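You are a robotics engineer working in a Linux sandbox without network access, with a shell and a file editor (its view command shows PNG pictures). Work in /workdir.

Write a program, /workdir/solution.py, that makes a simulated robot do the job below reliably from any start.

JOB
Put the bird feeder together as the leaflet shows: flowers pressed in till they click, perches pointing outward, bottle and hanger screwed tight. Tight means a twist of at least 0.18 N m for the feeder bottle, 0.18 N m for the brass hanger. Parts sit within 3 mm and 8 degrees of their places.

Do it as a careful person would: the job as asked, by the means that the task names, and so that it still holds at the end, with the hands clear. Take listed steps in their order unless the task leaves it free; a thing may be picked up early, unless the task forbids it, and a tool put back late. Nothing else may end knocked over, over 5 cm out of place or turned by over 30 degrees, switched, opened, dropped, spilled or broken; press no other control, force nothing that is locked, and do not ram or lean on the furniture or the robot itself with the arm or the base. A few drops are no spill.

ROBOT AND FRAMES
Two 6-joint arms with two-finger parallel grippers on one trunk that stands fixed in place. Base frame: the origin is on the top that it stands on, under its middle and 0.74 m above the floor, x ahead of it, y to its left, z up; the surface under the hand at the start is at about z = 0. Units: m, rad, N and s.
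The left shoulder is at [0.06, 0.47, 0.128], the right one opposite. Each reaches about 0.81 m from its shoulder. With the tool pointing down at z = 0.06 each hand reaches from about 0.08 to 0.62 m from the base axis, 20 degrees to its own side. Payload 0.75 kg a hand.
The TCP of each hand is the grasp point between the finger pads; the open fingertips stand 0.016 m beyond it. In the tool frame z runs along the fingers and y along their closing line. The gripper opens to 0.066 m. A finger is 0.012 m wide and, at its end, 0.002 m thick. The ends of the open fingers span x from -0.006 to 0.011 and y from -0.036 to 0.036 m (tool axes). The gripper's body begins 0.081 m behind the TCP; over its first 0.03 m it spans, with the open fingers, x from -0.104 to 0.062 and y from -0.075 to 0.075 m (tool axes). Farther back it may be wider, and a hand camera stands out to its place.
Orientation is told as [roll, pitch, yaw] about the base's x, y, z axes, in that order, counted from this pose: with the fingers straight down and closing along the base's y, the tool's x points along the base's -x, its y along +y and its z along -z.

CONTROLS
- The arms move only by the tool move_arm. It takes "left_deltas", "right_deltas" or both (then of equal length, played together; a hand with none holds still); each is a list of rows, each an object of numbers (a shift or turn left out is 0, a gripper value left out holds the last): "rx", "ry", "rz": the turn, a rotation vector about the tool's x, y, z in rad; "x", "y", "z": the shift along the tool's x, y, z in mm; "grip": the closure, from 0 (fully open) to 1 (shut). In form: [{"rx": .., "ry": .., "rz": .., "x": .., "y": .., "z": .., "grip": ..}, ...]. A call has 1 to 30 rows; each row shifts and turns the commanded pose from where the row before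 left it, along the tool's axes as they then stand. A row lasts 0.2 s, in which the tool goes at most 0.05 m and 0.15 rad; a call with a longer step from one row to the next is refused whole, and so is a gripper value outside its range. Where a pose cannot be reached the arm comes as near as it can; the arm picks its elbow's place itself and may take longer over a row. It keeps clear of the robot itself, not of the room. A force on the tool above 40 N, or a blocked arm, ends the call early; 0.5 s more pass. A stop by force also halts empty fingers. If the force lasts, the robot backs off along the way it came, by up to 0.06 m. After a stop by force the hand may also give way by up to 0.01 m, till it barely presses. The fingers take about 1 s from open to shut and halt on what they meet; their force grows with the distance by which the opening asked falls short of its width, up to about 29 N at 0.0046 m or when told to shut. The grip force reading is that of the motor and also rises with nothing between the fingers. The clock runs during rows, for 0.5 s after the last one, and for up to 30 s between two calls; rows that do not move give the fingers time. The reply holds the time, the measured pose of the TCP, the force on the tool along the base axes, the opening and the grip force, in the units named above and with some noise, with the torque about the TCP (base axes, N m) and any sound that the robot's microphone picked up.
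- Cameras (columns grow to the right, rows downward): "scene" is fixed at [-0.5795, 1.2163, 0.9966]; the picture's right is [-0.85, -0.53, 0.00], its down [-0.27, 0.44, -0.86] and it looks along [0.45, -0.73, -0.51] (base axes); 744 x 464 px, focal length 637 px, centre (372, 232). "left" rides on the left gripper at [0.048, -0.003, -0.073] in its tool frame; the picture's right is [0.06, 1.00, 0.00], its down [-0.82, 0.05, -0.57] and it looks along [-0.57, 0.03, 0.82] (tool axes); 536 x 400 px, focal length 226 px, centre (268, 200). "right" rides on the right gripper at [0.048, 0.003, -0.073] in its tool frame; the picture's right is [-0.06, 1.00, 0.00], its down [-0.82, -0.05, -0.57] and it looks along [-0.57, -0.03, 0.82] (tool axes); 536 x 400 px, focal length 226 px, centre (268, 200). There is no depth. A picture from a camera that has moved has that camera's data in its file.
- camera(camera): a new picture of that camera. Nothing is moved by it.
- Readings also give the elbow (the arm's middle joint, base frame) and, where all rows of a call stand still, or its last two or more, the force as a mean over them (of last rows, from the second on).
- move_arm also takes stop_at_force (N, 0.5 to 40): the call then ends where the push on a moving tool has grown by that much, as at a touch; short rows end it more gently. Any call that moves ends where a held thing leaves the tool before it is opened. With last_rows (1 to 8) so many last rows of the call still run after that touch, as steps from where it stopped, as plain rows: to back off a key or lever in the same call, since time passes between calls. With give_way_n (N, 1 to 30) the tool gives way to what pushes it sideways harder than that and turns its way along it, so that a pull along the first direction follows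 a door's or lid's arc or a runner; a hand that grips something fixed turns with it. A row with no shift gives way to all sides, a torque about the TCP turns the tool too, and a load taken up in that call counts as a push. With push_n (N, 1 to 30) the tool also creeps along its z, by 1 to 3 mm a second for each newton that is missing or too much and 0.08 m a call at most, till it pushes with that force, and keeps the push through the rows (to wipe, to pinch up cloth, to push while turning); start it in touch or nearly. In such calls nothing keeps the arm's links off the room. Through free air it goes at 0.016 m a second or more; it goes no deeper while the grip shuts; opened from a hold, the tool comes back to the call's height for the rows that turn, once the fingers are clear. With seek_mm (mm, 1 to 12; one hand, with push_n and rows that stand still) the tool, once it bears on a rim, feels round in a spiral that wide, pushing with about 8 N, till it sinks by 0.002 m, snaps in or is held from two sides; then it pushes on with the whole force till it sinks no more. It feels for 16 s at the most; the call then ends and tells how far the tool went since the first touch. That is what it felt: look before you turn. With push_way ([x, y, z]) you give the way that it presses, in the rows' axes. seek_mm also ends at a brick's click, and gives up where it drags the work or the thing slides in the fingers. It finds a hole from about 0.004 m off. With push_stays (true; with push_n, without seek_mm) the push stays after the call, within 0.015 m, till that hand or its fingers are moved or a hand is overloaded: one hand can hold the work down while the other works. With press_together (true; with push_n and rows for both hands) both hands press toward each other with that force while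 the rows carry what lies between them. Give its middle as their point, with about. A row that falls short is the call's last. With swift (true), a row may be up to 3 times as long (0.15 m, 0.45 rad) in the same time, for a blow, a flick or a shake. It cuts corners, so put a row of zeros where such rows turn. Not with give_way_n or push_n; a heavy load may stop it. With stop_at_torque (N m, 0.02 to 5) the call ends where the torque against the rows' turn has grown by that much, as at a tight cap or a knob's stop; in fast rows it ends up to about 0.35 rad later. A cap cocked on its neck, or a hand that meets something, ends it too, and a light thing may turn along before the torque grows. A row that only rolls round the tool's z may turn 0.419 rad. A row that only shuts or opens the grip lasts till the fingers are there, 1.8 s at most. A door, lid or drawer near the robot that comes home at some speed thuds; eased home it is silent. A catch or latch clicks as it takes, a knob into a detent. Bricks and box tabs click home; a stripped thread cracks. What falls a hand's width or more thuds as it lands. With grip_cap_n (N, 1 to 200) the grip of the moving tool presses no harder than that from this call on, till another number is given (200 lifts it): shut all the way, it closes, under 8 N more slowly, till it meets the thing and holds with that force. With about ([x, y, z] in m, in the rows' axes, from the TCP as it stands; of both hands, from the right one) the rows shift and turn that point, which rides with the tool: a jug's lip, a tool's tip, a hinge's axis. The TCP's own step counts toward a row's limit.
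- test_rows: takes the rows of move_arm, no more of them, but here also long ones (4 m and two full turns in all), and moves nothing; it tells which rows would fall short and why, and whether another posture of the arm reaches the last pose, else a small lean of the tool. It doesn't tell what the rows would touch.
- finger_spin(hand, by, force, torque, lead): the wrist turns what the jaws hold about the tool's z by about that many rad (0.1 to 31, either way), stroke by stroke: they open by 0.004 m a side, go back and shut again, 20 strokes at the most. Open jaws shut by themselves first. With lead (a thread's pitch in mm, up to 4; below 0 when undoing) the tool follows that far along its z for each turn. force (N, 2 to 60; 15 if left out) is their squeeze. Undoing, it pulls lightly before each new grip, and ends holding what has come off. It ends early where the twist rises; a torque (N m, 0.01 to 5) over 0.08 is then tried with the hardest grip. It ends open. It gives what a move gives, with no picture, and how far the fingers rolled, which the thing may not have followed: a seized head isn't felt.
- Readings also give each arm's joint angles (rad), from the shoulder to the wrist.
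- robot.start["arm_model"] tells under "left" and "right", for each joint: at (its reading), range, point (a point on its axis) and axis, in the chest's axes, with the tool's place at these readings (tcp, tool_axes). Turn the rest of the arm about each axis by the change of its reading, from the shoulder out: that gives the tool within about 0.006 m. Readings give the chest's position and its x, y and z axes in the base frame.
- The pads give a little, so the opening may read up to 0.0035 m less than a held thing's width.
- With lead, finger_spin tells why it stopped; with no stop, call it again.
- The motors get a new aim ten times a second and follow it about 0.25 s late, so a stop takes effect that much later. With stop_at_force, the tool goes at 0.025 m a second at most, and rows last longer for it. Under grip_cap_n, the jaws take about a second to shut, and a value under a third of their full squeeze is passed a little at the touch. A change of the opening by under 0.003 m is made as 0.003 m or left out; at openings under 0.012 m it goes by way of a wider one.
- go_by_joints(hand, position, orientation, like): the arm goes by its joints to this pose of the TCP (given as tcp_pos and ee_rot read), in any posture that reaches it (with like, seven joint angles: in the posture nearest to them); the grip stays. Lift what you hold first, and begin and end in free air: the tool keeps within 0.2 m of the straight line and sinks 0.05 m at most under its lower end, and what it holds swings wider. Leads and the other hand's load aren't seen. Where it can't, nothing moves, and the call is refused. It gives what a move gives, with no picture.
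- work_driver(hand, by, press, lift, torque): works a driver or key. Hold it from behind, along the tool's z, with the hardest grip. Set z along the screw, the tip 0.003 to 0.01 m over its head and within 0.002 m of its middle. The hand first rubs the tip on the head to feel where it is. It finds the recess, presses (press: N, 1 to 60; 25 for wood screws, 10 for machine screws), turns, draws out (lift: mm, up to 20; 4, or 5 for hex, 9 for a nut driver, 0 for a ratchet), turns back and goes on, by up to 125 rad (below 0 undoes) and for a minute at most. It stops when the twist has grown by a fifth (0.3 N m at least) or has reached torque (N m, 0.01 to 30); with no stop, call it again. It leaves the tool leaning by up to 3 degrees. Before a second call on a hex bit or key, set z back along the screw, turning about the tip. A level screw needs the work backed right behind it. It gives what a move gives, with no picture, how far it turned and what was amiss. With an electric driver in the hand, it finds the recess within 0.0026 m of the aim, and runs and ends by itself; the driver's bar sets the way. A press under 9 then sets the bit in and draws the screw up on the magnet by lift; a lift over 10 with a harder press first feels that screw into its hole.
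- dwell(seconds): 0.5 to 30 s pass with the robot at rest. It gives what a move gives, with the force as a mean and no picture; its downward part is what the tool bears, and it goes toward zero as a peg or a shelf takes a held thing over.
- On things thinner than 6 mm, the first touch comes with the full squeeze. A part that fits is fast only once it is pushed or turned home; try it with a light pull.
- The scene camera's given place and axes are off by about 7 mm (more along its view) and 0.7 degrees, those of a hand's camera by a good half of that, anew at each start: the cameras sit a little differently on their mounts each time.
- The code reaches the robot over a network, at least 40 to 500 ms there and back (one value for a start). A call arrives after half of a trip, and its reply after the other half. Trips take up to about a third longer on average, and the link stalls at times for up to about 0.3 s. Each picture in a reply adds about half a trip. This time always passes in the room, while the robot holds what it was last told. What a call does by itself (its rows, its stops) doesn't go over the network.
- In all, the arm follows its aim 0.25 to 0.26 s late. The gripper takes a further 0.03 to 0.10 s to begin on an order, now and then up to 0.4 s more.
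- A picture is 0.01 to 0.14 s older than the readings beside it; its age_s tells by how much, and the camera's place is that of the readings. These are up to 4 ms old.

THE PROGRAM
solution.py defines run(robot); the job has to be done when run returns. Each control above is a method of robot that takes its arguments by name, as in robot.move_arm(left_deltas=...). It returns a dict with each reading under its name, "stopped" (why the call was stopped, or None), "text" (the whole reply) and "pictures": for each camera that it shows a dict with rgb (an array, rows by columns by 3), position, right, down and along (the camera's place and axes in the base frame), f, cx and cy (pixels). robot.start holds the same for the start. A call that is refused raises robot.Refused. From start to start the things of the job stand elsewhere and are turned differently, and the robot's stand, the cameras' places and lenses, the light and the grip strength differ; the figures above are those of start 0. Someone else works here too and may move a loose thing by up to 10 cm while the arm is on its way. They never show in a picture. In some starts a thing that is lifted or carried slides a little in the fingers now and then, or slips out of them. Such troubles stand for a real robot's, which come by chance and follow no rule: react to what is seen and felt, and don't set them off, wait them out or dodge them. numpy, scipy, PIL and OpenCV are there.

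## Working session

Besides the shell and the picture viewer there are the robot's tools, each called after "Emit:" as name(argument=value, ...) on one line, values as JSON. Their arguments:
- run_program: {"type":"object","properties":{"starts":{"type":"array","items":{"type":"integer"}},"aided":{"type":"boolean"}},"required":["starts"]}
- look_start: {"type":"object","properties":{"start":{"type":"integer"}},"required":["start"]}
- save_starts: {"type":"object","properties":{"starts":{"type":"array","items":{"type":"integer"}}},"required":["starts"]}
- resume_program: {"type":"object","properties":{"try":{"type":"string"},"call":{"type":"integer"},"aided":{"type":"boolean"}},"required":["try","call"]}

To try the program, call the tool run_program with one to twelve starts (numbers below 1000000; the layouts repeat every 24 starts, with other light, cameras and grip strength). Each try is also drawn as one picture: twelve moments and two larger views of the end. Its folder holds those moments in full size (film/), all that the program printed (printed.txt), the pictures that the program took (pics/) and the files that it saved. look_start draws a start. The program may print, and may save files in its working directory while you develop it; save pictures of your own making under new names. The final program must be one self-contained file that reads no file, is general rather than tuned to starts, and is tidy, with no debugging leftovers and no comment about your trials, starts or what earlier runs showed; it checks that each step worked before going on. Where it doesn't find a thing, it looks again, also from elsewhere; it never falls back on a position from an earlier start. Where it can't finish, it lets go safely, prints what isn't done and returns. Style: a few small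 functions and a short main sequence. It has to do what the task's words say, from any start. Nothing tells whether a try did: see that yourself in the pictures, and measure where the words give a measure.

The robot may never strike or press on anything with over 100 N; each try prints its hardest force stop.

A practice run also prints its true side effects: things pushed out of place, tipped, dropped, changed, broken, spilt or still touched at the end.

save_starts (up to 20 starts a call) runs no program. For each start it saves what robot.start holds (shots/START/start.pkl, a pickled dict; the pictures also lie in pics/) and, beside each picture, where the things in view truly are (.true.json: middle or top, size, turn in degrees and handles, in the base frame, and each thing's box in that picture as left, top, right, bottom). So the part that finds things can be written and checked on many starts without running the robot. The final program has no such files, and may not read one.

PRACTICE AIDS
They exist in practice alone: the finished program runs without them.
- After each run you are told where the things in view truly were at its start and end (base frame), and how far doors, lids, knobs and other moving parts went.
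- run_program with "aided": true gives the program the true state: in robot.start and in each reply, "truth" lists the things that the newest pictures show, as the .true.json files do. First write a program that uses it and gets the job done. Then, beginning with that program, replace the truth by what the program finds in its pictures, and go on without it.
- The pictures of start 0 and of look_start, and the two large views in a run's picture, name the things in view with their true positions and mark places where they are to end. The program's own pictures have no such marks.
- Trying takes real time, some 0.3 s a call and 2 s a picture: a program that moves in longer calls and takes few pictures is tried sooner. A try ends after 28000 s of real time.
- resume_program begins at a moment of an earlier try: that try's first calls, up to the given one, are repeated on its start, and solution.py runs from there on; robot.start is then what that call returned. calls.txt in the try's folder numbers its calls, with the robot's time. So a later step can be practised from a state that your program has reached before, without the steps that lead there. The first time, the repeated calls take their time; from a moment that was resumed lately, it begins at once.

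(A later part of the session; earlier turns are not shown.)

```bash
cd /workdir && cat src/c_vision.py src/d_parts.py
```

```text
# ---------------------------------------------------------------- pictures

# Each colour is judged from log(red / green), log(blue / green) and brightness,
# after the picture is balanced so that the table top has a fixed colour.
TABLE = np.array([130, 162, 126], np.float32)
COLOURS = {
    "table": lambda r, b, v: ramp(abs(r + 0.21), 0.14, 0.08) * ramp(abs(b + 0.24), 0.14, 0.08),
    "red": lambda r, b, v: ramp(r, 0.2, 0.5) * ramp(b, -0.5, -0.3),
    "yellow": lambda r, b, v: (ramp(b + np.maximum(r, 0), -0.42, -0.7) * ramp(r, 0.7, 0.5)
                               * ramp(r, -0.3, -0.15)),
    "maroon": lambda r, b, v: ramp(r, 0.25, 0.5) * ramp(b, -0.9, -0.4),
    "brass": lambda r, b, v: ramp(b, -0.4, -0.7) * ramp(r, -0.2, 0),
    "black": lambda r, b, v: (ramp(v, 0.75, 0.5) * ramp(r - 0.35 * v, -0.36, -0.24)
                              * ramp(r, 0.45, 0.25) * ramp(b, -0.4, -0.2)),
    "white": lambda r, b, v: ramp(v, 0.3, 0.5) * ramp(r + b, -0.35, -0.15) * ramp(r, 0.3, 0.15),
    "green": lambda r, b, v: ramp(r, -0.28, -0.45),
    "wood": lambda r, b, v: (ramp(r, -0.08, 0.1) * ramp(r, 0.6, 0.45) * ramp(b, -0.95, -0.7)
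                             * ramp(b, -0.1, -0.2)),
    "dark": lambda r, b, v: ramp(v, 0.75, 0.25),
    "brightness": lambda r, b, v: v,
    "bottle": lambda r, b, v: np.maximum(ramp(b, -0.2, -0.09) * ramp(v, 0.45, 0.65),
                                         ramp(r, -0.15, -0.03) * ramp(b, -0.4, -0.25)),
}


def camera_pose(data):
    axes = Rotation.from_matrix(np.c_[data["right"], data["down"], data["along"]])
    return pose(data["position"], axes.as_rotvec())


def sample(image, pixels):
    pixels = pixels.astype(np.float32)
    return cv2.remap(image, pixels[..., 0], pixels[..., 1], cv2.INTER_LINEAR,
                     borderMode=cv2.BORDER_REPLICATE)


class Tones:
    def __init__(self, rgb, balance):
        self.rgb, self.balance = rgb, balance


@functools.lru_cache(16)
def colour_map(tones, name):
    r, g, b = cv2.split(cv2.GaussianBlur(np.float32(tones.rgb), (0, 0), 0.7) * tones.balance + 6)
    return COLOURS[name](np.log(r / g), np.log(b / g), np.maximum(np.maximum(r, g), b) / 168)


class Picture:
    """A hand camera's picture, with a mask of what must not be looked at."""

    def __init__(self, arm, data):
        self.arm, self.f = arm, data["f"]
        self.middle = np.array([data["cx"], data["cy"]]) - 0.5
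        self.reading = arm.joints_read(camera_pose(data) @ inv(arm.given_mount))
        self.opening = arm.opening
        self.rgb = np.ascontiguousarray(data["rgb"], np.uint8)
        self.size = self.rgb.shape[:2]
        some = self.rgb[::4, ::4].reshape(-1, 3)
        r, g, b = some.T
        top = some[(g > 1.08 * r) & (g > 1.03 * b) & (r > 0.6 * g) & (g > 60)]
        if len(top) > 300:
            arm.balance = np.float32(TABLE / np.median(top, axis=0))
        self.colour = functools.partial(colour_map, Tones(self.rgb, arm.balance))
        self.place()

    def place(self):
        """Work out the camera's pose with the arm's present calibration."""
        self.tool = self.arm.forward(self.reading + self.arm.offset)
        self.eye = self.tool @ self.arm.mount
        self.view = inv(self.eye)
        self.hidden = np.ones(self.size, np.uint8)
        self.hidden[2:-2, 2:-2] = 0
        fingers = finger(1, self.opening) + finger(-1, self.opening)
        self.hidden = self.without([(fingers, self.tool)]).hidden

    def project(self, points, T=np.eye(4)):
        p = apply(self.view @ T, points)
        return p[..., :2] / np.maximum(p[..., 2:], 0.001) * self.f + self.middle, p[..., 2]

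    def on_level(self, pixel, height):
        ray = self.eye[:3, :3] @ np.r_[(pixel - self.middle) / self.f, 1]
        return self.eye[:3, 3] + ray * (height - self.eye[2, 3]) / min(ray[2], -0.01)

    def silhouette(self, pieces, T):
        mask = np.zeros(self.size, np.uint8)
        for piece in pieces:
            pixels, depth = self.project(piece, T)
            if depth.min() > 0.005:
                hull = cv2.convexHull((16 * pixels).astype(np.int32))
                cv2.fillConvexPoly(mask, hull, 1, shift=4)
        return mask

    def without(self, bodies):
        """The same picture with some (pieces, pose) bodies masked out."""
        other = copy.copy(self)
        for pieces, T in bodies:
            other.hidden = other.hidden | cv2.dilate(self.silhouette(pieces, T), np.ones((5, 5)))
        return other

    def rim(self, corners, T):
        """Points along a convex figure's outline, and their outward normals in the picture."""
        pixels, depth = self.project(corners, T)
        if depth.min() < 0.01:
            return np.zeros((0, 3)), np.zeros((0, 2))
        i = cv2.convexHull(pixels.astype(np.float32), returnPoints=False).ravel()
        j = np.roll(i, -1)
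        sides = pixels[j] - pixels[i]
        lengths = norm(sides, axis=1) + 1e-9
        ends = np.cumsum(lengths)
        n = int(np.clip(ends[-1] / 2.5, 4, 400))
        along = (np.arange(n) + 0.5) * ends[-1] / n
        k = np.searchsorted(ends, along)
        i, j, t = i[k], j[k], 1 - (ends[k] - along) / lengths[k]
        t = t * depth[i] / (t * depth[i] + (1 - t) * depth[j])
        return (corners[i] + t[:, None] * (corners[j] - corners[i]),
                sides[k, ::-1] * (1, -1) / lengths[k, None])

    def shows(self, pixels):
        return sample(self.hidden, pixels[:, None])[:, 0] == 0

    def expected_edges(self, kind, T):
        """The outline and the marks of a part, as (colour, points, normals)."""
        points, normals = map(np.vstack, zip(*[self.rim(piece, T) for piece in kind.pieces]))
        if len(points):
            beside = self.project(points, T)[0] + 2 * normals
            free = sample(self.silhouette(kind.pieces, T), beside[:, None])[:, 0] == 0
            yield kind.colour, points[free], normals[free]
        eye = apply(inv(T), self.eye[:3, 3])
        for colour, corners in kind.marks:
            sight = eye - corners.mean(0)
            if sight[2] > 0.35 * norm(sight):
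                yield (colour, *self.rim(corners, T))

    def find_edges(self, colour, pixels, normals, reach):
        """Where a colour ends along each normal, and how clearly."""
        steps = np.arange(-reach - 2, reach + 2.1)
        c = sample(self.colour(colour), pixels[:, None] + steps[:, None] * normals[:, None])
        fall = (c[:, :-4] + c[:, 1:-3] - c[:, 3:-1] - c[:, 4:]) / 2
        best = np.argmax(fall * (1 - 0.4 * (steps[2:-2] / reach) ** 2), axis=1)
        edges = pixels + steps[best + 2, None] * normals
        for _ in range(2):
            across = np.arange(-2.25, 2.3, 0.5)[:, None] * normals[:, None]
            c = sample(self.rgb, edges[:, None] + across).astype(float)
            inner, outer = c[:, :2].mean(1, keepdims=True), c[:, -2:].mean(1, keepdims=True)
            share = ((c - outer) * (inner - outer)).sum(2) / (((inner - outer) ** 2).sum(2) + 1)
            edges = edges + (np.clip(share, 0, 1).sum(1, keepdims=True) / 2 - 2.5) * normals
        clear = ramp(fall[np.arange(len(best)), best], 0.15, 0.5)
        return edges, clear * self.shows(edges + 2 * normals)

    def match(self, kind, T, reach):
        found = [(np.zeros((0, 3)), np.zeros((0, 2)), np.zeros((0, 2)), np.zeros(0))]
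        for colour, points, normals in self.expected_edges(kind, T):
            pixels = self.project(points, T)[0]
            seen = self.shows(pixels + 2 * normals) if len(points) else np.zeros(0, bool)
            if seen.any():
                found.append((points[seen], normals[seen],
                              *self.find_edges(colour, pixels[seen], normals[seen], reach)))
        return [np.concatenate(column) for column in zip(*found)]


class Fit:
    """A part's pose fitted to the edges in a picture.

    The pose may leave its first guess by about `spread` (shifts, then turns) in `frame`.
    """

    def __init__(self, picture, kind, guess, spread, reach=8, frame=None):
        frame = pose(apply(guess, kind.centre)) if frame is None else frame
        local, spread, change = inv(frame) @ guess, np.array(spread), np.zeros(6)
        self.picture, self.T = picture, guess
        for reach in [r for r in (24, 18, 12, 8, 5, 3, 3, 3) if r <= reach]:
            points, normals, edges, clear = picture.match(kind, self.T, reach)
            for _ in range(3):
                pixels, depth = picture.project(points, self.T)
                error = ((edges - pixels) * normals).sum(1)
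                slope = np.c_[picture.f * normals, -((pixels - picture.middle) * normals).sum(1)]
                slope = slope / depth[:, None] @ (picture.view @ frame)[:3, :3]
                lever = apply(inv(frame) @ self.T, points) - change[:3]
                J = np.c_[slope, np.cross(lever, slope)]
                weight = clear / (1 + (error / max(reach / 2.5, 1.2)) ** 2) ** 2
                self.information = J.T @ (J * weight[:, None])
                stiff = reach / spread ** 2
                change += np.linalg.solve(self.information + np.diag(stiff),
                                          J.T @ (weight * error) - stiff * change)
                self.T = frame @ pose(change[:3], change[3:]) @ local
        self.support = weight.sum()
        self.quality = self.support / (len(weight) + 5)


# ---------------------------------------------------------------- the parts

UPRIGHT, ON_SIDE = np.eye(4), turned(Y, 90 * DEG)
PAD = np.array([3, 0, 12]) * MM         # where the fingers bear on a part, in the tool's axes
ROUND = 99                              # how often a round part repeats in a full turn
GAP = 6 * MM                            # room beside each finger before it closes


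class Grasp:
    """A pose of the tool in a part's axes, with how unwelcome it is and if it serves to fit it."""

    def __init__(self, T, width, cost, fits):
        self.T, self.width, self.cost, self.fits = T, width, cost, fits
        self.opening = min(width + 2 * GAP, WIDEST)


def grasps(height, width, leans, spins=(0,), cost=0, fits=True, shift=(0, 0, 0)):
    """Grasps across a part's axis: from the top, or leaning about the closing line (mm, degrees)."""
    return [Grasp(pose(height * MM * Z, spin * Z) @ turned(Y, lean * DEG) @ DOWN
                  @ pose(np.array(shift) * MM - PAD), width * MM, cost, fits)
            for spin in spins for lean in leans]


class Kind:
    """A kind of part: its looks, the ways it lies or may be put down, and its grasps."""

    def __init__(self, name, count, colour, pieces, grasps, marks=(), rests=(UPRIGHT,),
                 stands=(UPRIGHT,), repeats=ROUND, brightness=(0, 9), squeeze=200):
        self.name, self.count, self.colour, self.brightness = name, count, colour, brightness
        self.pieces, self.marks, self.repeats = pieces, marks, repeats
        self.rests, self.stands, self.grasps, self.squeeze = rests, stands, grasps, squeeze
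        self.spins = turned(Z, around(24 if repeats == ROUND else 1))
        self.corners = np.vstack(pieces)
        self.centre = (self.corners.min(0) + self.corners.max(0)) / 2
        self.radius = norm(self.corners - self.centre, axis=1).max()
        self.skin = skin(pieces, self.radius / 5)
        self.footing = max(norm(apply(T, self.corners - self.centre)[:, :2], axis=1).max()
                           for T in stands)

    def headings(self, rest, n):
        """The part lying like this, at those of n turns about the vertical that differ."""
        different = n // self.repeats if abs(rest[2, 2]) > 0.99 else n
        return turned(Z, around(n)[:max(different, 1)]) @ rest

    def grounded(self, T, place=None):
        """The pose let down onto the table, with the part's centre over a place if given."""
        shift = np.zeros(T.shape[:-2] + (3,))
        shift[..., 2] = -apply(T, self.corners)[..., 2].min(-1)
        if place is not None:
            shift[..., :2] = place[:2] - apply(T, self.centre)[..., :2]
        return pose(shift) @ T


def resting(up):
    """The turn that brings a direction of a part to the top."""
    axis = np.cross(up, Z)
    return turned(axis / norm(axis), np.arccos(up[2] / norm(up)))


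def copies(poses, *pieces):
    return [apply(T, piece) for T in poses for piece in pieces]


PORTS = turned(Z, around(4)) @ pose(50 * MM * X)
SOCKETS = turned(Z, around(4)) @ pose(80 * MM * X)
FLIPS, CROSSWISE = around(2), around(2) + 90 * DEG
ON_AXIS, SHALLOW = (3, 0, 0), (0, 0, -3)

DISH = Kind(
    "dish", 1, "red",
    [lathe((65, 0), (70, 11.5), (70, 20.3), (65.8, 25), n=72), lathe((15, 25), (15, 42), (13, 44))]
    + copies(PORTS, lathe((9, 25), (9, 35.5)))
    + copies(SOCKETS, box((-20, 9), (-9, 9), (5.7, 24.6))),
    grasps(37, 31, range(-45, 46, 15), around(8)),
    [("dark", mark) for mark in [lathe((10.55, 44))] + copies(PORTS, lathe((4.22, 34.1)))
     + copies(SOCKETS, box((-4.25, 4.25), (-4.25, 4.25), (23,)))], repeats=4)
FLOWER = Kind(
    "flower", 4, "yellow",
    [lathe((13.6, 16.6), (13.6, 25)), lathe((8.45, 9.3), (8.45, 16.6)),
     lathe((2.7, 0), (3.9, 1.2), (3.9, 9.3), n=12)],
    grasps(21, 27, range(-45, 46, 15)) + grasps(21, 27, (-30, 0, 30), cost=2, shift=SHALLOW)
    + grasps(13, 17, (-135, -120, -90, 90, 120, 135), cost=1, fits=False),
    [("maroon", lathe((3.3, 25)))],
    [UPRIGHT, turned(Y, 57 * DEG), ON_SIDE, turned(Y, 180 * DEG)],
    [UPRIGHT, turned(Y, 85 * DEG)], brightness=(0.93, 9))
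PERCH = Kind(
    "perch", 4, "black",
    [box((-7.7, 7.7), (-7.7, 7.7), (13, 28.7)), box((-4, 4), (-4, 4), (0.5, 13)),
     box((7, 34), (-2.35, 2.35), (16.3, 20.5)),
     apply(pose((0.0342, 0, 0.0182), 90 * DEG * X), lathe((2.8, -22), (2.8, 22), n=12))],
    grasps(21, 15.6, range(-135, 136, 15), FLIPS)
    + grasps(27, 15.6, (-55, -45, 45, 55), CROSSWISE, 2),
    rests=[turned(Y, 26 * DEG), UPRIGHT, resting(X), resting((0.33, 0.94, 0)),
           resting((0.33, -0.94, 0)), turned(Y, 166 * DEG)],
    stands=[turned(Y, 26 * DEG), resting(X)], repeats=1)
SEAL = Kind(
    "seal", 1, "white", ring((24, 0), (24, 8.5), (17.5, 8.5), (16.5, 7.5), (16.5, 0)),
    grasps(5.5, 48, (-15, 0, 15)) + grasps(7, 48, (-30, 30), cost=1), squeeze=6)
BOTTLE = Kind(
    "bottle", 1, "bottle",
    [lathe((22.7, 0), (22.7, 16)), lathe((19, 16), (19, 21)),
     lathe((19, 21), (28, 34.5), (29, 38.5), (29, 106), (27.4, 114), (18.7, 122)),
     lathe((17.8, 122), (17.8, 126.3)), lathe((3.5, 126), (3.5, 157), n=12)],
    grasps(98, 58, [0], shift=ON_AXIS) + grasps(90, 58, (-60, -50, -40, 40, 50, 60), fits=False),
    rests=[ON_SIDE, UPRIGHT])
MOAT = Kind(
    "moat", 1, "green", [lathe((27, 0), (27, 18.1), n=40), lathe((8.5, 10), (8.5, 21.2))],
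    grasps(11, 54, range(-30, 31, 15)),
    [("dark", lathe((4.4, 21.2))), ("dark", lathe((23.8, 18.1), n=40))], squeeze=15)
HANGER = Kind(
    "hanger", 1, "brass",
    [lathe((13, 0), (13, 14.7), (10.4, 17.3))]
    + copies([pose(31.75 * MM * Z, 90 * DEG * X)],
             *ring(*zip(12.25 + 2.2 * np.cos(around(6)), 2.2 * np.sin(around(6))), n=12)),
    grasps(9.5, 26, [0], FLIPS, shift=ON_AXIS)
    + grasps(9, 26, (-75, -65, -55, 55, 65, 75), CROSSWISE, fits=False),
    rests=[turned(X, 108 * DEG), UPRIGHT], stands=turned(X, np.radians([0, 15, 28])), repeats=2,
    brightness=(0, 1.1))
BRACE = Kind(       # a spot on the dish where shut fingertips hold it down
    "spot", 1, "red", [box((-1, 1), (-1, 1), (0, 1))],
    [Grasp(turned(Z, spin * DEG) @ turned(Y, lean * DEG) @ DOWN @ pose((0.002, 0, -0.0164)),
           -2 * GAP, (spin / 45) ** 2 + (45 - lean) / 5, True)
     for spin in (-30, -15, 0, 15, 30) for lean in (37, 45)], repeats=1)
LOOSE = [BOTTLE, MOAT, SEAL, FLOWER, HANGER, PERCH]
```

```bash
cd /workdir && cat src/e_world.py src/f_look.py
```

```text
# ---------------------------------------------------------------- what is on the table

ON_TABLE = (4 * MM, 4 * MM, 1.5 * MM, 2 * DEG, 2 * DEG, 8 * DEG)
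ANYWHERE = (10 * MM, 10 * MM, 10 * MM, 5 * DEG, 5 * DEG, 8 * DEG)
SITE_RADIUS = 0.125                     # the room that the finished feeder needs
ROBOT = ([lathe((55, 0), (55, 45)), lathe((30, 0), (30, 600))]
         + copies(pose([(0.06, 0.47, 0), (0.06, -0.47, 0)]), lathe((108, 0), (108, 22)),
                  lathe((70, 0), (70, 170)), box((-210, 0), (-75, 75), (0, 75))))
WRIST = [box((-22, 22), (-77, 77), (-108, -60)), box((-38, 63), (-22, 22), (-110, -72)),
         apply(pose((-0.097, 0, -0.089), 25 * DEG * Y), box((0, 60), (-27, 27), (-33, 0))),
         lathe((42, -240), (42, -100), n=8)]


@functools.lru_cache(None)
def hand_points(opening_mm):
    """Points on the hand's surface in the tool's axes; the first 16 are the blades' corners."""
    (blade, root), (blade2, root2) = (finger(side, opening_mm * MM) for side in (1, -1))
    tips = skin([blade, blade2], 4 * MM)
    return np.vstack([blade, blade2, tips[tips[:, 2] > 0],
                      skin([blade, blade2, root, root2], 13 * MM), skin(WRIST, 22 * MM)])


class Relief:
    """The height of everything on the table, on a millimetre grid, widened by a margin."""
    CORNER = np.array([-0.25, -0.85])

    def __init__(self, pieces, margin_mm):
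        heights = np.zeros((1700, 1200), np.float32)
        for piece in sorted(pieces, key=lambda piece: piece[:, 2].max()):
            cells = np.round((piece[:, :2] - self.CORNER) / MM).astype(np.int32)
            cv2.fillConvexPoly(heights, cv2.convexHull(cells), float(piece[:, 2].max()))
        size = (2 * margin_mm + 1,) * 2
        self.heights = cv2.dilate(heights, cv2.getStructuringElement(cv2.MORPH_ELLIPSE, size))

    def cells(self, points):
        cells = ((points[..., :2] - self.CORNER) / MM + 0.5).astype(int)
        return cells[..., 1].clip(0, 1699), cells[..., 0].clip(0, 1199)

    def under(self, points):
        return self.heights[self.cells(points)]

    def room(self, points):
        """Level distances of points from the nearest thing."""
        free = (self.heights == 0).astype(np.uint8)
        return cv2.distanceTransform(free, cv2.DIST_L2, 5)[self.cells(points)] * MM

    def clearance(self, points):
        return (points[..., 2] - self.under(points)).min(-1)

    def arm_clearance(self, arm, q, points):
        """How far the forearm and some points that ride with the tool stay above things.

        The farther a point is from the fingertips, the more headroom it is given.
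        """
        elbow, wrist, tool = (arm.base @ T for T in chain(q))
        forearm = np.linspace(elbow[..., :3, 3], wrist[..., :3, 3], 9, axis=-2)[..., 3:, :]
        forearm = np.concatenate([forearm + 0.03 * (side - Z) for side in (X, -X, Y, -Y)], -2)
        riding = apply(tool, points) - np.outer(0.06 * np.maximum(0.01 - points[:, 2], 0), Z)
        return np.minimum(self.clearance(riding), self.clearance(forearm))


class Part:
    def __init__(self, kind, T, support=0):
        self.kind, self.T, self.support = kind, T, support

    @property
    def place(self):
        return apply(self.T, self.kind.centre)

    @property
    def body(self):
        return self.kind.pieces, self.T


def merit(fit, kind):
    """How strongly colour and edges speak for a fit; 0 if they do not."""
    picture = fit.picture
    inside = picture.silhouette(kind.pieces, fit.T) > picture.hidden
    colour = picture.colour(kind.colour)[inside]
    if fit.quality < 0.42 or not inside.any() or colour.mean() < 1 - 0.7 * fit.quality:
        return 0
    return max((colour - 0.4).sum() * fit.quality, 0)


def slide_onto(picture, kind, T, votes):
    """Shift a pose level with the table to where its silhouette collects the most votes."""
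    mask = picture.silhouette(kind.pieces, T)
    x, y, w, h = cv2.boundingRect(mask)
    if min(w, h) < 3:
        return 0, T
    slack = int(0.5 * max(w, h))
    window = cv2.getRectSubPix(votes, (w + 2 * slack, h + 2 * slack),
                               (x + (w - 1) / 2, y + (h - 1) / 2))
    scores = cv2.matchTemplate(window, mask[y:y + h, x:x + w].astype(np.float32), cv2.TM_CCORR)
    _, score, _, best = cv2.minMaxLoc(scores)
    centre = apply(T, kind.centre)
    pixel = picture.project(centre)[0] + best - slack
    return score, pose(picture.on_level(pixel, centre[2]) - centre) @ T


def recognise(picture, kind, place, floors=(0,), spread=ON_TABLE):
    """The best fit of a part that lies near a place, in any of its ways to lie."""
    votes = (2 * picture.colour(kind.colour) - 1) * (picture.hidden == 0)
    guesses = []
    for floor in floors:
        for rest in kind.rests:
            poses = raised(kind.grounded(kind.headings(rest, 48 if kind is DISH else 24), place), floor)
            slid = [slide_onto(picture, kind, T, votes) for T in poses]
            guesses += sorted(slid, key=lambda guess: -guess[0])[:2]
    fits = []
    for score, T in sorted(guesses, key=lambda guess: -guess[0])[:5]:
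        if score > 0:
            size = kind.radius * picture.f / picture.project(kind.centre, T)[1]
            fit = Fit(picture, kind, T, spread, max(size / 4, 5))
            fit.merit = merit(fit, kind)
            fits += [fit] if fit.merit else []
    return max(fits, key=lambda fit: fit.merit, default=None)


def blobs(picture, kind):
    """Places on the table where a patch of a part's colour and rough size shows."""
    mask = ((picture.colour(kind.colour) > 0.5) > picture.hidden).astype(np.uint8)
    mask = cv2.morphologyEx(mask, cv2.MORPH_CLOSE, np.ones((3, 3)))
    n, labels, stats, middles = cv2.connectedComponentsWithStats(mask)
    for label in range(1, n):
        place = picture.on_level(middles[label], 0.015)
        scale = picture.project(place)[1] / picture.f / kind.radius
        if (0.2 < stats[label, cv2.CC_STAT_AREA] * scale ** 2 < 9
                and 0 < place[0] < 0.75 and abs(place[1]) < 0.68):
            brightness = np.median(picture.colour("brightness")[labels == label])
            if kind.brightness[0] < brightness < kind.brightness[1]:
                yield place


def find_holders(pictures):
    """The wooden boards, from a map of the table pieced together from pictures."""
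    x, y = np.meshgrid(np.arange(0, 0.65, 0.003), np.arange(-0.65, 0.65, 0.003))
    points = np.dstack([x, y, np.full(x.shape, 0.017)])
    votes = np.zeros(x.shape)
    for picture in pictures:
        pixels = picture.project(points)[0]
        votes += (sample(picture.colour("wood"), pixels) - 0.4) * (sample(picture.hidden, pixels) == 0)
    wood = cv2.morphologyEx((votes > 0).astype(np.uint8), cv2.MORPH_CLOSE, np.ones((5, 5)))
    n, labels = cv2.connectedComponents(cv2.morphologyEx(wood, cv2.MORPH_OPEN, np.ones((11, 11))))
    for label in range(1, n):
        frame = cv2.minAreaRect(points[labels == label][:, :2].astype(np.float32))
        if 0.07 < min(frame[1]) and max(frame[1]) < 0.25:
            yield np.array([(x, y, z) for x, y in cv2.boxPoints(frame) for z in (0, 0.018)])


def find_leaflet(pictures):
    """The leaflet, which leans back from its lower edge, as a row of boxes."""
    x, y, yaw = np.mgrid[0.35:0.8:0.01, -0.4:0.4:0.02, -0.5:0.51:0.07].reshape(3, -1)
    poses = pose(np.c_[x, y, 0 * x], np.outer(yaw, Z))
    across = np.linspace(-0.2, 0.2, 7)
    sheet = [(0.45 * up, side, 0.89 * up) for up in (0.008, 0.025, 0.06) for side in across]
    beside = [(-gap, side, 0) for gap in (0.008, 0.025) for side in across]
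    beside += [(0.45 * up, side, 0.89 * up) for up in (0.008, 0.025, 0.06) for side in (-0.225, 0.225)]
    signs = np.r_[np.ones(len(sheet)), -np.ones(len(beside))]
    votes = np.zeros(len(poses))
    for picture in pictures:
        paper = (picture.colour("white") - picture.colour("table") + 1) * (picture.hidden == 0)
        paper = paper + picture.hidden - 1
        votes += sample(paper, picture.project(np.array(sheet + beside), poses)[0]) @ signs
    steps = [box((x - 15, 215), (-225, 225), (0, min(2 * x + 30, 280))) for x in range(0, 140, 15)]
    return copies([poses[votes.argmax()]], *steps)


class World:
    """The two arms and all that is known of the table."""

    def __init__(self, robot):
        self.robot = robot
        self.arms = [Arm(robot, "left"), Arm(robot, "right")]
        self.holders, self.leaflet = [], []
        self.dish = None
        self.site = None    # where the feeder is to be built
        self.loose = []     # parts on the table or in a hand
        self.fitted = []    # (kind, pose on the dish) of the parts that are in their places

    def feeder(self):
        """The parts that are on the dish."""
        return [Part(kind, self.dish.T @ T) for kind, T in self.fitted]

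    def relief(self, margin_mm, *leave_out):
        parts = list(self.loose)
        if self.dish and self.dish not in leave_out:
            parts += [self.dish] + self.feeder()
        pieces = ROBOT + self.holders + self.leaflet
        for part in parts:
            if part not in leave_out:
                pieces += copies([part.T], *part.kind.pieces)
        return Relief(pieces, margin_mm)

    def lacks(self, kind):
        """How many parts of a kind the feeder still lacks."""
        return kind.count - [fitted for fitted, _ in self.fitted].count(kind)

    def see_dish(self, picture):
        """Fit the dish where it is thought to be, or else wherever it shows."""
        others = self.feeder() + self.loose
        picture = picture.without([part.body for part in others])
        fits = [Fit(picture, DISH, self.dish.T, ANYWHERE, 12)] if self.dish else []
        if not fits or fits[0].quality < 0.45:
            fits += [recognise(picture, DISH, place, spread=ANYWHERE) for place in blobs(picture, DISH)]
        fits = [fit for fit in fits if fit and fit.quality >= 0.45 and fit.support > 60]
        return max(fits, key=lambda fit: fit.support, default=None)

    def track(self, picture, part):
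        """Check a loose part against a picture: True if seen, False if gone, None if unclear."""
        kind = part.kind
        pixels, depth = picture.project(kind.skin, part.T)
        if depth.min() < 0.02 or picture.shows(pixels).mean() < 0.45:
            return None
        fit = Fit(picture, kind, part.T, ON_TABLE, max(0.007 * picture.f / depth.mean(), 5))
        if merit(fit, kind):
            if fit.support > 0.7 * part.support:
                part.T, part.support = fit.T, fit.support
            return True
        inside = picture.silhouette(kind.pieces, part.T) > picture.hidden
        return False if picture.colour(kind.colour)[inside].mean() < 0.45 else None

    def search(self, picture, kind):
        """Fits of the parts of a kind that show in a picture and are not known yet."""
        known = self.loose + self.feeder() + [self.dish]
        picture = picture.without([part.body for part in known] + [(ROBOT + self.leaflet, UPRIGHT)])
        relief = Relief(self.holders + copies([self.dish.T], DISH.pieces[0]), 5)
        for place in blobs(picture, kind):
            floors = {0, float(relief.under(place))}
            for _ in range(kind.count):
                fit = recognise(picture, kind, place, floors)
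                if not fit or fit.support < 15:
                    break
                yield fit
                picture = picture.without([(kind.pieces, fit.T)])

    def update(self, pictures):
        """Bring the loose parts up to date with some pictures; gives the newly found ones."""
        held = [arm.held.part for arm in self.arms if arm.held]
        for picture in pictures:
            self.loose = [part for part in self.loose
                          if part in held or self.track(picture, part) is not False]
        known = list(self.loose)
        for kind in filter(self.lacks, LOOSE):
            fits = [fit for picture in pictures for fit in self.search(picture, kind)]
            parts = [part for part in self.loose if part.kind is kind]
            for fit in sorted(fits, key=lambda fit: -fit.merit):
                new = Part(kind, fit.T, fit.support)
                if all(norm(part.place - new.place) > kind.radius for part in parts):
                    parts.append(new)
            parts.sort(key=lambda part: (part not in held, -part.support))
            self.loose = [part for part in self.loose if part.kind is not kind]
            self.loose += parts[:self.lacks(kind)]
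        return [part for part in self.loose if part not in known]


# ---------------------------------------------------------------- moving about and looking

SWEEP_SHIFTS = (0, 0.04, -0.04, 0.02)


def riding_points(arm):
    """Points on the hand and on what it holds, in the tool's axes."""
    points = hand_points(round(arm.opening / MM))
    if arm.held:
        points = np.vstack([points, apply(arm.held.T, arm.held.part.kind.skin)])
    return points


def route(arm, relief, goal):
    """Joint path to a pose: up, across as low as is clear, and down."""
    start, points, routes = arm.tool, riding_points(arm), []
    for level in min(start[2, 3], goal[2, 3]) + np.arange(0, 0.4, 0.02):
        legs = []
        for T in (start, goal):
            rise = max(level - T[2, 3], 0)
            lifts = np.linspace(0, rise, int(rise / 0.025 + 1.99))
            legs.append(arm.inverse(pose(np.outer(lifts, Z)) @ T)[0].clip(LOWEST - 0.1, HIGHEST + 0.08))
        n = int(np.abs(legs[1][-1] - legs[0][-1]).max() / 0.03) + 2
        across = np.linspace(legs[0][-1], legs[1][-1], n)
        clearance = relief.arm_clearance(arm, across, points).min()
        pace = 3 if arm.held else 4
        routes.append((min(clearance, 0.02), -level,
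                       np.vstack([legs[0][1:], across[pace:-1:pace], legs[1][::-1]])))
        if clearance > 0.02:
            break
    return max(routes, key=lambda route: route[:2])[2]


def travel(world, arm, goal):
    """Take a hand to a pose in free air; an idle other hand in its way goes home first."""
    for other in world.arms:
        if other is not arm and not (other.held or other.bracing) and other.miss(other.home) > 0.05:
            go(world, other, other.home)
    go(world, arm, goal)


def go(world, arm, goal):
    relief = world.relief(10, arm.held and arm.held.part)
    for _ in range(3):
        if not arm.aim_known:
            arm.jump(arm.inverse(raised(arm.tool, 0.01))[0])
        arm.trim *= 0.5
        if arm.follow(route(arm, relief, goal)):
            return
        arm.glide(raised(arm.tool, 0.03))
    raise Setback(f"the {arm.name} arm is blocked on its way")


def viewpoints(world, arm, point, distance, headroom):
    """Free tool poses from which a point shows ahead of the fingers, with their joint angles."""
    leans = pose(turn=[(0, 0, 0)] + [(lean * np.cos(a), lean * np.sin(a), 0)
                                     for lean in (15 * DEG, 30 * DEG, 45 * DEG) for a in around(8)])
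    turns = (leans[:, None] @ turned(Z, around(16)) @ DOWN).reshape(-1, 4, 4)
    sight = np.array([-np.sin(16 * DEG), 0, np.cos(16 * DEG)])
    poses = pose(point) @ turns @ pose(-arm.mount[:3, 3] - distance * sight)
    q, room = arm.inverse(poses)
    slant = np.arccos(np.clip(-turns[:, 2, :3] @ sight, -1, 1))
    free = (room > 0.1) & (slant < 45 * DEG) & (np.abs(q[:, 3]) < 1.3)
    free[free] = world.relief(20).arm_clearance(arm, q[free], hand_points(66)) > headroom
    return poses[free], q[free], slant[free]


def look_at(world, point, distance, nth=0, arms=None):
    """A picture of a point, from the best place or from the nth of some other good ones."""
    choices = []
    for farther in (0, 0.05, 0.12):
        for arm in arms or [arm for arm in world.arms if not arm.held]:
            for T, q, slant in zip(*viewpoints(world, arm, point, distance + farther, 0.03)):
                choices.append((3 * slant + 0.15 * np.abs(q - arm.q).sum() + 20 * farther, arm, T))
    if not choices:
        raise Setback("there is no place to look from")
    choices.sort(key=lambda choice: choice[0])
    _, arm, T = choices[11 * nth % len(choices)]
    arm.grip(WIDEST)
    travel(world, arm, T)
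    return arm.picture()


def sweep(world, shift=0.0):
    """Pictures of the whole table from above."""
    pictures = []
    for arm in world.arms:
        arm.grip(WIDEST)
        side = np.sign(arm.base[1, 3]) * (0.25 + shift)
        for x, pitch in ((0.06, 0), (0.19, 0), (0.32, 0), (0.4, 8), (0.42, 24)):
            travel(world, arm, pose((x + shift, side, 0.31), -pitch * DEG * Y) @ DOWN)
            pictures.append(arm.picture())
    return pictures


def calibrate(world, pictures):
    """Find joint offsets and camera mounts that make pictures agree on the dish; gives those."""
    def assume(x):
        for arm, values in zip(world.arms, x[:24].reshape(2, 12)):
            arm.offset, arm.mount = values[:6], arm.given_mount @ pose(values[6:9], values[9:])
        world.dish.T = pose(x[24:27], x[27] * Z)

    def errors(x, sightings):
        assume(x)
        rows = []
        for arm, reading, seen, weights in sightings:
            miss = inv(arm.forward(reading + arm.offset) @ arm.mount @ seen) @ world.dish.T
            row = weights @ np.r_[miss[:3, 3], rotvec(miss)]
            rows.append(row / (1 + row @ row / 25) ** 0.25)
        return np.concatenate(rows + [x / usual])

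    usual = np.r_[([0.012, 0.008, 0.008, 0.05, 0.015, 0.07] + [0.003] * 3 + [0.005] * 3) * 2,
                  10, 10, 0.0005, 100]
    blur = np.diag([0.15 * MM] * 3 + [0.0015] * 3) ** 2
    x = np.r_[np.zeros(24), world.dish.T[:3, 3], np.arctan2(*world.dish.T[1::-1, 0])]
    for reach in (24, 12, 8):
        sightings = []
        for picture in pictures:
            fit = Fit(picture, DISH, world.dish.T, ANYWHERE, reach, world.dish.T)
            if fit.quality > 0.45 and fit.support > 80:
                doubt = 0.3 * inv(fit.information + np.eye(6)) + blur
                sightings.append((picture.arm, picture.reading, picture.view @ fit.T,
                                  np.linalg.cholesky(inv(doubt)).T))
        x = least_squares(errors, x, args=(sightings,), x_scale=0.01, max_nfev=15).x
        assume(x)
        for picture in pictures:
            picture.place()
    fits = [Fit(picture, DISH, world.dish.T, ANYWHERE, 8, world.dish.T) for picture in pictures]
    return [fit.picture for fit in fits
            if fit.quality > 0.45 and norm((fit.T - world.dish.T)[:3, 3]) < 4 * MM]


def dish_views(world, arm, n):
    """Pictures of the dish from postures that differ as much as they can."""
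    poses, q, _ = map(np.concatenate, zip(*[
        viewpoints(world, arm, world.dish.place, distance, 0.08) for distance in (0.2, 0.25, 0.3)]))
    chosen = [np.argmin(norm(q - np.median(q, axis=0), axis=1))]
    while len(chosen) < n:
        chosen.append(norm((q[:, None] - q[chosen]) * (2, 1, 1, 1, 1.5, 0.5), axis=2).min(1).argmax())
    for i in sorted(chosen, key=lambda i: q[i, 5]):
        travel(world, arm, poses[i])
        yield arm.picture()


def survey(world):
    """Find the dish, calibrate both arms on it, and find all else."""
    for arm in world.arms:
        arm.jump(arm.inverse(arm.home)[0])
    for shift in SWEEP_SHIFTS:
        world.dish, pictures = None, sweep(world, shift)
        fits = list(filter(None, [world.see_dish(picture) for picture in pictures]))
        if not fits:
            continue
        world.dish = Part(DISH, max(fits, key=lambda fit: fit.support).T)
        world.leaflet = find_leaflet(pictures)
        calibrate(world, pictures)
        views = [view for arm in world.arms for view in dish_views(world, arm, 7)]
        if len(set(views) - set(calibrate(world, pictures + views))) <= 2:
            world.leaflet = find_leaflet(pictures + views)
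            world.holders = list(find_holders(pictures + views))
            world.update(pictures + views)
            return
    raise Trouble("the dish was not found standing still")


def find_dish(world):
    """Look for the dish where it was last seen, then from farther off, then everywhere."""
    def pictures():
        for nth, distance in enumerate((0.22, 0.3, 0.3)):
            yield look_at(world, world.dish.place, distance, nth)
        yield from sweep(world)

    for picture in pictures():
        if fit := world.see_dish(picture):
            world.dish.T = fit.T
            return picture
    raise Setback("the dish is not to be seen")


def inspect(world, part):
    """Find a loose part anew from close by; None if it is no longer near its place."""
    kind, place = part.kind, part.place
    for nth, farther in enumerate((0, 0.12, 0)):
        picture = look_at(world, place, 0.13 + 1.5 * kind.radius + farther, nth)
        world.loose = [other for other in world.loose if other is not part]
        found = [new for new in world.update([picture]) if new.kind is kind]
        if found:
            part = min(found, key=lambda new: norm(new.place - place))
            if not farther and norm(part.place - place) < 0.04:
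                return part
            place = part.place
    return part if part in world.loose else None


def find(world, kind):
    """The loose part of a kind that is easiest to pick up, just seen from close by."""
    for shift in SWEEP_SHIFTS:
        for _ in range(kind.count + 1):
            parts = [part for part in world.loose if part.kind is kind]
            if parts:
                part = min(parts, key=lambda part: min(effort(world, part, part.T[None]).min(), 9))
                if part := inspect(world, part):
                    return part
        find_dish(world)
        world.update(sweep(world, shift))
    raise Trouble(f"no {kind.name} is to be found")
```

```bash
cd /workdir && cat src/g_plan.py src/h_handle.py src/i_fit.py src/j_job.py
```

```text
# ---------------------------------------------------------------- planning

BACKED_OFF = pose(-0.04 * Z)            # the hand comes and leaves along its fingers
SIGHT = np.array([-0.47, 0, 0.88])      # from the camera to the fingertips, in the tool's axes
REGRASP = 3.0                           # the cost of putting a part down on its way


def effort(world, part, poses):
    """How awkward it is to hold a part at some poses, by [pose, spin, arm, grasp]."""
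    choices = part.kind.grasps
    tools = (poses[:, None] @ part.kind.spins)[:, :, None] @ np.array([g.T for g in choices])
    i, s, k = np.nonzero((tilt(tools) > 118 * DEG) & (np.abs(tools[..., 2, 1]) < 0.45))
    costs, tools = np.full(tools.shape[:2] + (2, len(choices)), np.inf), tools[i, s, k]
    openings = np.array([round(grasp.opening / MM) for grasp in choices])[k]
    basic = (np.array([grasp.cost for grasp in choices])[k] + (np.pi - tilt(tools)) ** 2
             + np.arccos(np.clip(-tools[:, 2, :3] @ SIGHT, -1, 1)) ** 2 + 6 * tools[:, 2, 1] ** 2)
    tight, loose = world.relief(2, part), world.relief(7, part)
    for (j, arm), opening in itertools.product(enumerate(world.arms), set(openings)):
        for n in np.array_split(np.flatnonzero(openings == opening), len(tools) // 400 + 1):
            q, room = arm.inverse(np.array([tools[n], tools[n] @ BACKED_OFF, raised(tools[n], 0.03)]))
            within = room.min(0) > 0.04
            n, q, room = n[within], q[:2, within], room.min(0)[within]
            if len(n):
                hits, cramped = (relief.arm_clearance(arm, q, hand_points(opening)).min(0) < -1.5 * MM
                                 for relief in (tight, loose))
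                cost = basic[n] + ramp(room, 0.35, 0) + 1.5 * cramped + 0.2 * q[0, :, 3] ** 2
                costs[i[n], s[n], j, k[n]] = np.where(hits, np.inf, cost)
    return costs


def table_grid(step):
    x, y = np.mgrid[0.1:0.5:step, -0.5:0.51:step].reshape(2, -1)
    return np.c_[x, y, 0 * x]


def reaches(world, places):
    """Level distances of places from the two shoulders."""
    return np.array([norm((places - arm.base[:3, 3])[..., :2], axis=-1) for arm in world.arms])


def put_downs(world, part, stands):
    """Poses on free spots all over the table."""
    kind, spots = part.kind, table_grid(0.015)
    room = world.relief(0, part).room(spots)
    room = np.minimum(room, norm(spots - world.site, axis=1) - SITE_RADIUS) - kind.footing
    spots = spots[(room > min(0.025, np.sort(room)[-150])) & (reaches(world, spots).min(0) < 0.52)]
    chosen = [spots[norm(spots - part.place, axis=1).argmin()]]
    while len(chosen) < 24:
        chosen.append(spots[norm(spots[:, None] - chosen, axis=2).min(1).argmax()])
    turns = np.concatenate([kind.headings(stand, 12) for stand in stands])
    return np.concatenate([kind.grounded(turns, spot) for spot in chosen])


def plan(world, part, goals, fitting):
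    """The next move that brings a part toward one of some goal poses.

    Gives the arm, the grasp, the pose to bring it to and the number of that goal, or None
    where the part first has to be put down and gripped anew.
    """
    def carrying(poses):
        return 1.5 * norm(poses[:, :3, 3] - part.place, axis=1)[:, None, None, None]

    kind = part.kind
    takes = effort(world, part, part.T[None])[0]
    take = takes.min(0)
    unfit = [0 if grasp.fits or not fitting else np.inf for grasp in kind.grasps]
    poses, costs = goals, 2 * effort(world, part, goals) + unfit + carrying(goals)
    if take.min() < np.inf and (take + costs).min() > take.min() + costs.min() + REGRASP:
        stops = put_downs(world, part, kind.stands)
        there = effort(world, part, stops) + carrying(stops)
        onward = costs.min((0, 1))
        for _ in range(2):
            through = there + REGRASP + (there + onward).min((1, 2, 3), keepdims=True)
            onward = np.minimum(onward, through.min((0, 1)))
        poses, costs = np.concatenate([goals, stops]), np.concatenate([costs, through])
    if (take + costs).min() == np.inf:
        raise Blocked(f"there is no way to move the {kind.name}")
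    i, s, j, k = np.unravel_index((take + costs).argmin(), costs.shape)
    part.T = part.T @ kind.spins[takes[:, j, k].argmin()]
    return world.arms[j], kind.grasps[k], poses[i] @ kind.spins[s], i if i < len(goals) else None


def choose_site(world):
    """A place where both arms can work on the feeder, and the parts that lie in the way."""
    sites = table_grid(0.01)
    sites = sites[sites[:, 0] > 0.195]
    far = reaches(world, sites)
    room = Relief(ROBOT + world.holders + world.leaflet, 0).room(sites)
    cost = (100 * np.maximum(far.min(0) - 0.49, 0) + 30 * np.maximum(far.max(0) - 0.515, 0)
            + 300 * np.maximum(0.105 - room, 0) + 10 * np.maximum(0.23 - sites[:, 0], 0))
    overlaps = np.array([norm((sites[:, None] - apply(part.T, part.kind.skin))[..., :2], axis=-1)
                         .min(1) < SITE_RADIUS for part in world.loose]).reshape(-1, len(sites))
    best = np.argmin(cost + overlaps.sum(0))
    return sites[best], [part for part, overlap in zip(world.loose, overlaps[:, best]) if overlap]


# ---------------------------------------------------------------- picking and placing

IN_FINGERS = (3 * MM, 1.5 * MM, 3 * MM, 2 * DEG, 10 * DEG, 3 * DEG)


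class Held:
    """A part in a hand, with its pose in the tool's axes and the opening at which it is held."""

    def __init__(self, part, T, width):
        self.part, self.T, self.width = part, T, width


def pick(world, arm, part, grasp):
    """Grip a part on the table, after a last look at it."""
    arm.grip(grasp.opening)
    travel(world, arm, part.T @ grasp.T @ BACKED_OFF)
    planned, picture = part.place, arm.picture()
    fit = Fit(picture, part.kind, part.T, ON_TABLE, 18)
    if not merit(fit, part.kind) or norm(apply(fit.T, part.kind.centre) - planned) > 0.012:
        raise Setback(f"the {part.kind.name} is not where it was")
    part.T = fit.T
    goal = part.T @ grasp.T
    arm.glide(goal @ pose(-0.016 * Z), 0.008)
    arm.settle(goal @ pose(-0.016 * Z), 1.5 * MM, 2 * MM, 3)
    arm.glide(goal, 0.005)
    arm.settle(goal, 2 * MM, 1.2 * MM, 2)
    in_hand = inv(arm.tool) @ part.T
    in_hand[1, 3] -= (in_hand @ grasp.T)[1, 3]
    arm.grip(0, part.kind.squeeze)
    say('pick', part.kind.name, arm.name, 'miss', (inv(goal) @ arm.tool)[:3, 3] * 1000, 'q', round(fit.quality, 2), 'open', arm.opening, arm.reply[arm.name + '_grasp_force'])
    if not -0.006 < arm.opening - grasp.width < 0.003:
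        release(arm, grasp.opening)
        raise Setback(f"the {part.kind.name} was not gripped as meant")
    arm.held = Held(part, in_hand, arm.opening)
    arm.glide(raised(arm.tool, 0.015), 0.005)


def release(arm, opening=None):
    """Open the fingers and draw them back."""
    arm.held = None
    arm.grip(opening or min(arm.opening + 2 * GAP, WIDEST))
    arm.glide(arm.tool @ BACKED_OFF)


def see_held(arm):
    """A picture, from which the held part's pose in the fingers is renewed."""
    held, picture = arm.held, arm.picture()
    kind = held.part.kind
    fit = Fit(picture, kind, picture.tool @ held.T, IN_FINGERS, 18, picture.tool @ pose(PAD))
    if arm.opening < held.width - 5 * MM:
        raise Setback(f"the {kind.name} slipped out of the fingers")
    change = inv(pose(PAD)) @ inv(picture.tool) @ fit.T @ inv(held.T) @ pose(PAD)
    say('held', kind.name, change[:3, 3] * 1000, rotvec(change) / DEG, 'q', round(fit.quality, 2), round(fit.support), 'open', arm.opening)
    if fit.quality > 0.35:
        held.T = inv(picture.tool) @ fit.T
    held.part.T = picture.tool @ held.T
    return picture


def put_down(world, arm, T):
    """Stand the held part on the table at a pose."""
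    part = arm.held.part
    travel(world, arm, raised(T, 0.02) @ inv(arm.held.T))
    see_held(arm)
    arm.glide(raised(T, 0.008) @ inv(arm.held.T), 0.006)
    arm.glide(raised(T, -0.002) @ inv(arm.held.T), 0.003)
    say('put', (inv(T) @ arm.tool @ arm.held.T)[:3, 3] * 1000, arm.reply[arm.name + '_ft_force'])
    part.T = T
    release(arm)


def line_up(world, arm, seat, height):
    """Hold the part at a height over its seat on the dish, guided by pictures."""
    def goal(height):
        return world.dish.T @ raised(seat, height) @ inv(arm.held.T)

    travel(world, arm, goal(height + 0.006))
    for _ in range(3):
        picture = see_held(arm)
        fit = world.see_dish(picture)
        if not fit:
            raise Setback("the dish is not where it was")
        say('dish', (inv(world.dish.T) @ fit.T)[:3, 3] * 1000, rotvec(inv(world.dish.T) @ fit.T) / DEG, round(fit.quality, 2), round(fit.support))
        world.dish.T = fit.T
        if arm.miss(goal(height)) < 0.012:
            arm.glide(goal(height), 0.004)
            arm.settle(goal(height), 0.7 * MM)
            say('lined', (inv(goal(height) @ arm.held.T) @ arm.tool @ arm.held.T)[:3, 3] * 1000)
            return
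        go(world, arm, goal(height + 0.006))
    raise Setback(f"the {arm.held.part.kind.name} could not be lined up")


# ---------------------------------------------------------------- putting parts on the dish

def seek(arm, force):
    """Feel for the hole under the held part and push it in; gives the reply's text."""
    way = (-arm.tool[2, :3]).tolist()
    return arm.call(arm.robot.move_arm, **{arm.name + "_deltas": [{}] * 5},
                    push_n=force, seek_mm=4, push_way=way)


def lower(world, arm, seat, height, step=0.002):
    arm.glide(world.dish.T @ raised(seat, height) @ inv(arm.held.T), step)
    say('lower', height, (inv(world.dish.T @ seat) @ arm.tool @ arm.held.T)[:3, 3] * 1000, arm.reply[arm.name + '_ft_force'])


def height_over(world, arm, seat):
    """How far the held part is above its seat, as a picture shows it."""
    if fit := world.see_dish(see_held(arm)):
        world.dish.T = fit.T
    m = inv(world.dish.T @ seat) @ arm.held.part.T
    say('over', m[:3, 3] * 1000, rotvec(m) / DEG)
    return m[2, 3]


def press_in(world, arm, seat):
    line_up(world, arm, seat, 0.013)
    lower(world, arm, seat, 0.004)
    seek(arm, 25)
    height_over(world, arm, seat)
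    release(arm)


def plug_in(world, arm, seat):
    line_up(world, arm, seat, 0.017)
    lower(world, arm, seat, 0.006)
    seek(arm, 12)
    height_over(world, arm, seat)
    release(arm)


def slip_over(world, arm, seat, height):
    line_up(world, arm, seat, height)
    lower(world, arm, seat, -0.001)
    height_over(world, arm, seat)
    release(arm)


def brace(world, arm):
    """Hold the dish down with the shut fingertips of a hand."""
    spots = world.dish.T @ turned(Z, around(4) + 45 * DEG) @ pose((0.055, 0, 0.025))
    own_side = 4 * spots[:, 1, 0] * np.sign(arm.base[1, 3])
    costs = effort(world, Part(BRACE, None), spots)[:, 0, world.arms.index(arm)] - own_side[:, None]
    costs[own_side < 1] = np.inf
    if costs.min() == np.inf:
        raise Trouble("the dish cannot be held down")
    i, k = np.unravel_index(costs.argmin(), costs.shape)
    goal = spots[i] @ BRACE.grasps[k].T
    arm.grip(0)
    travel(world, arm, raised(goal, 0.02))
    arm.bracing = True
    arm.glide(raised(goal, -0.012), 0.003)
    say('brace', costs[i, k], (arm.tool - goal)[:3, 3] * 1000, arm.reply[arm.name + '_ft_force'])


def unbrace(arm):
    arm.glide(raised(arm.tool, 0.015), 0.005)
    arm.glide(arm.tool @ BACKED_OFF)
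    arm.bracing = False


def park(world, arm):
    """Take a held part to the arm's own side, low over the table."""
    T = arm.tool
    T[:2, 3] = 0.28, 0.3 * np.sign(arm.base[1, 3])
    clearance = world.relief(10, arm.held.part).clearance(apply(T, riding_points(arm)))
    if abs(arm.tool[1, 3] - T[1, 3]) > 0.08:
        travel(world, arm, raised(T, 0.025 - clearance))


# ---------------------------------------------------------------- the job

def move(world, part, goals):
    """Move a part on the table toward one of some poses."""
    arm, grasp, T, _ = plan(world, part, goals, False)
    pick(world, arm, part, grasp)
    put_down(world, arm, T)


def put_aside(world, part):
    if part := inspect(world, part):
        move(world, part, put_downs(world, part, [part.T]))


def position_dish(world):
    """Bring the dish to where both arms can work on it, clearing that place first."""
    for _ in range(10):
        try:
            world.site, in_the_way = choose_site(world)
            say('site', world.site * 1000, [p.kind.name for p in in_the_way])
            if in_the_way:
                put_aside(world, in_the_way[0])
                continue
            world.update([find_dish(world)])
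            if norm((world.dish.place - world.site)[:2]) < 0.012:
                return
            move(world, world.dish, pose(world.site) @ turned(Z, around(12)))
        except Setback as setback:
            say('SETBACK', setback)
    raise Trouble("the dish could not be brought within reach")


SEATS = {
    FLOWER: raised(PORTS, 26.2 * MM),
    PERCH: raised(SOCKETS, 11.6 * MM),
    SEAL: pose([25 * MM * Z]),
    BOTTLE: pose([33 * MM * Z]),
    MOAT: pose([159 * MM * Z]),
    HANGER: pose(180 * MM * Z, np.outer(around(12), Z)),
}


def fetch(world, kind):
    """Take a part of a kind in a grip that serves to fit it; gives the arm and the seat."""
    taken = [T[:3, 3] for fitted, T in world.fitted if fitted is kind]
    seats = np.array([T for T in SEATS[kind] if all(norm(T[:3, 3] - place) > 0.01 for place in taken)])
    for _ in range(5):
        part = find(world, kind)
        arm, grasp, T, final = plan(world, part, world.dish.T @ seats, True)
        say('plan', kind.name, part.place * 1000, round(tilt(part.T) / DEG), arm.name, 'tilts', round(180 - tilt(part.T @ grasp.T) / DEG), round(180 - tilt(T @ grasp.T) / DEG), final, T[:3, 3] * 1000)
        pick(world, arm, part, grasp)
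        if final is not None:
            return arm, inv(world.dish.T) @ T
        put_down(world, arm, T)
    raise Setback(f"the {kind.name} could not be got into the right grip")
```

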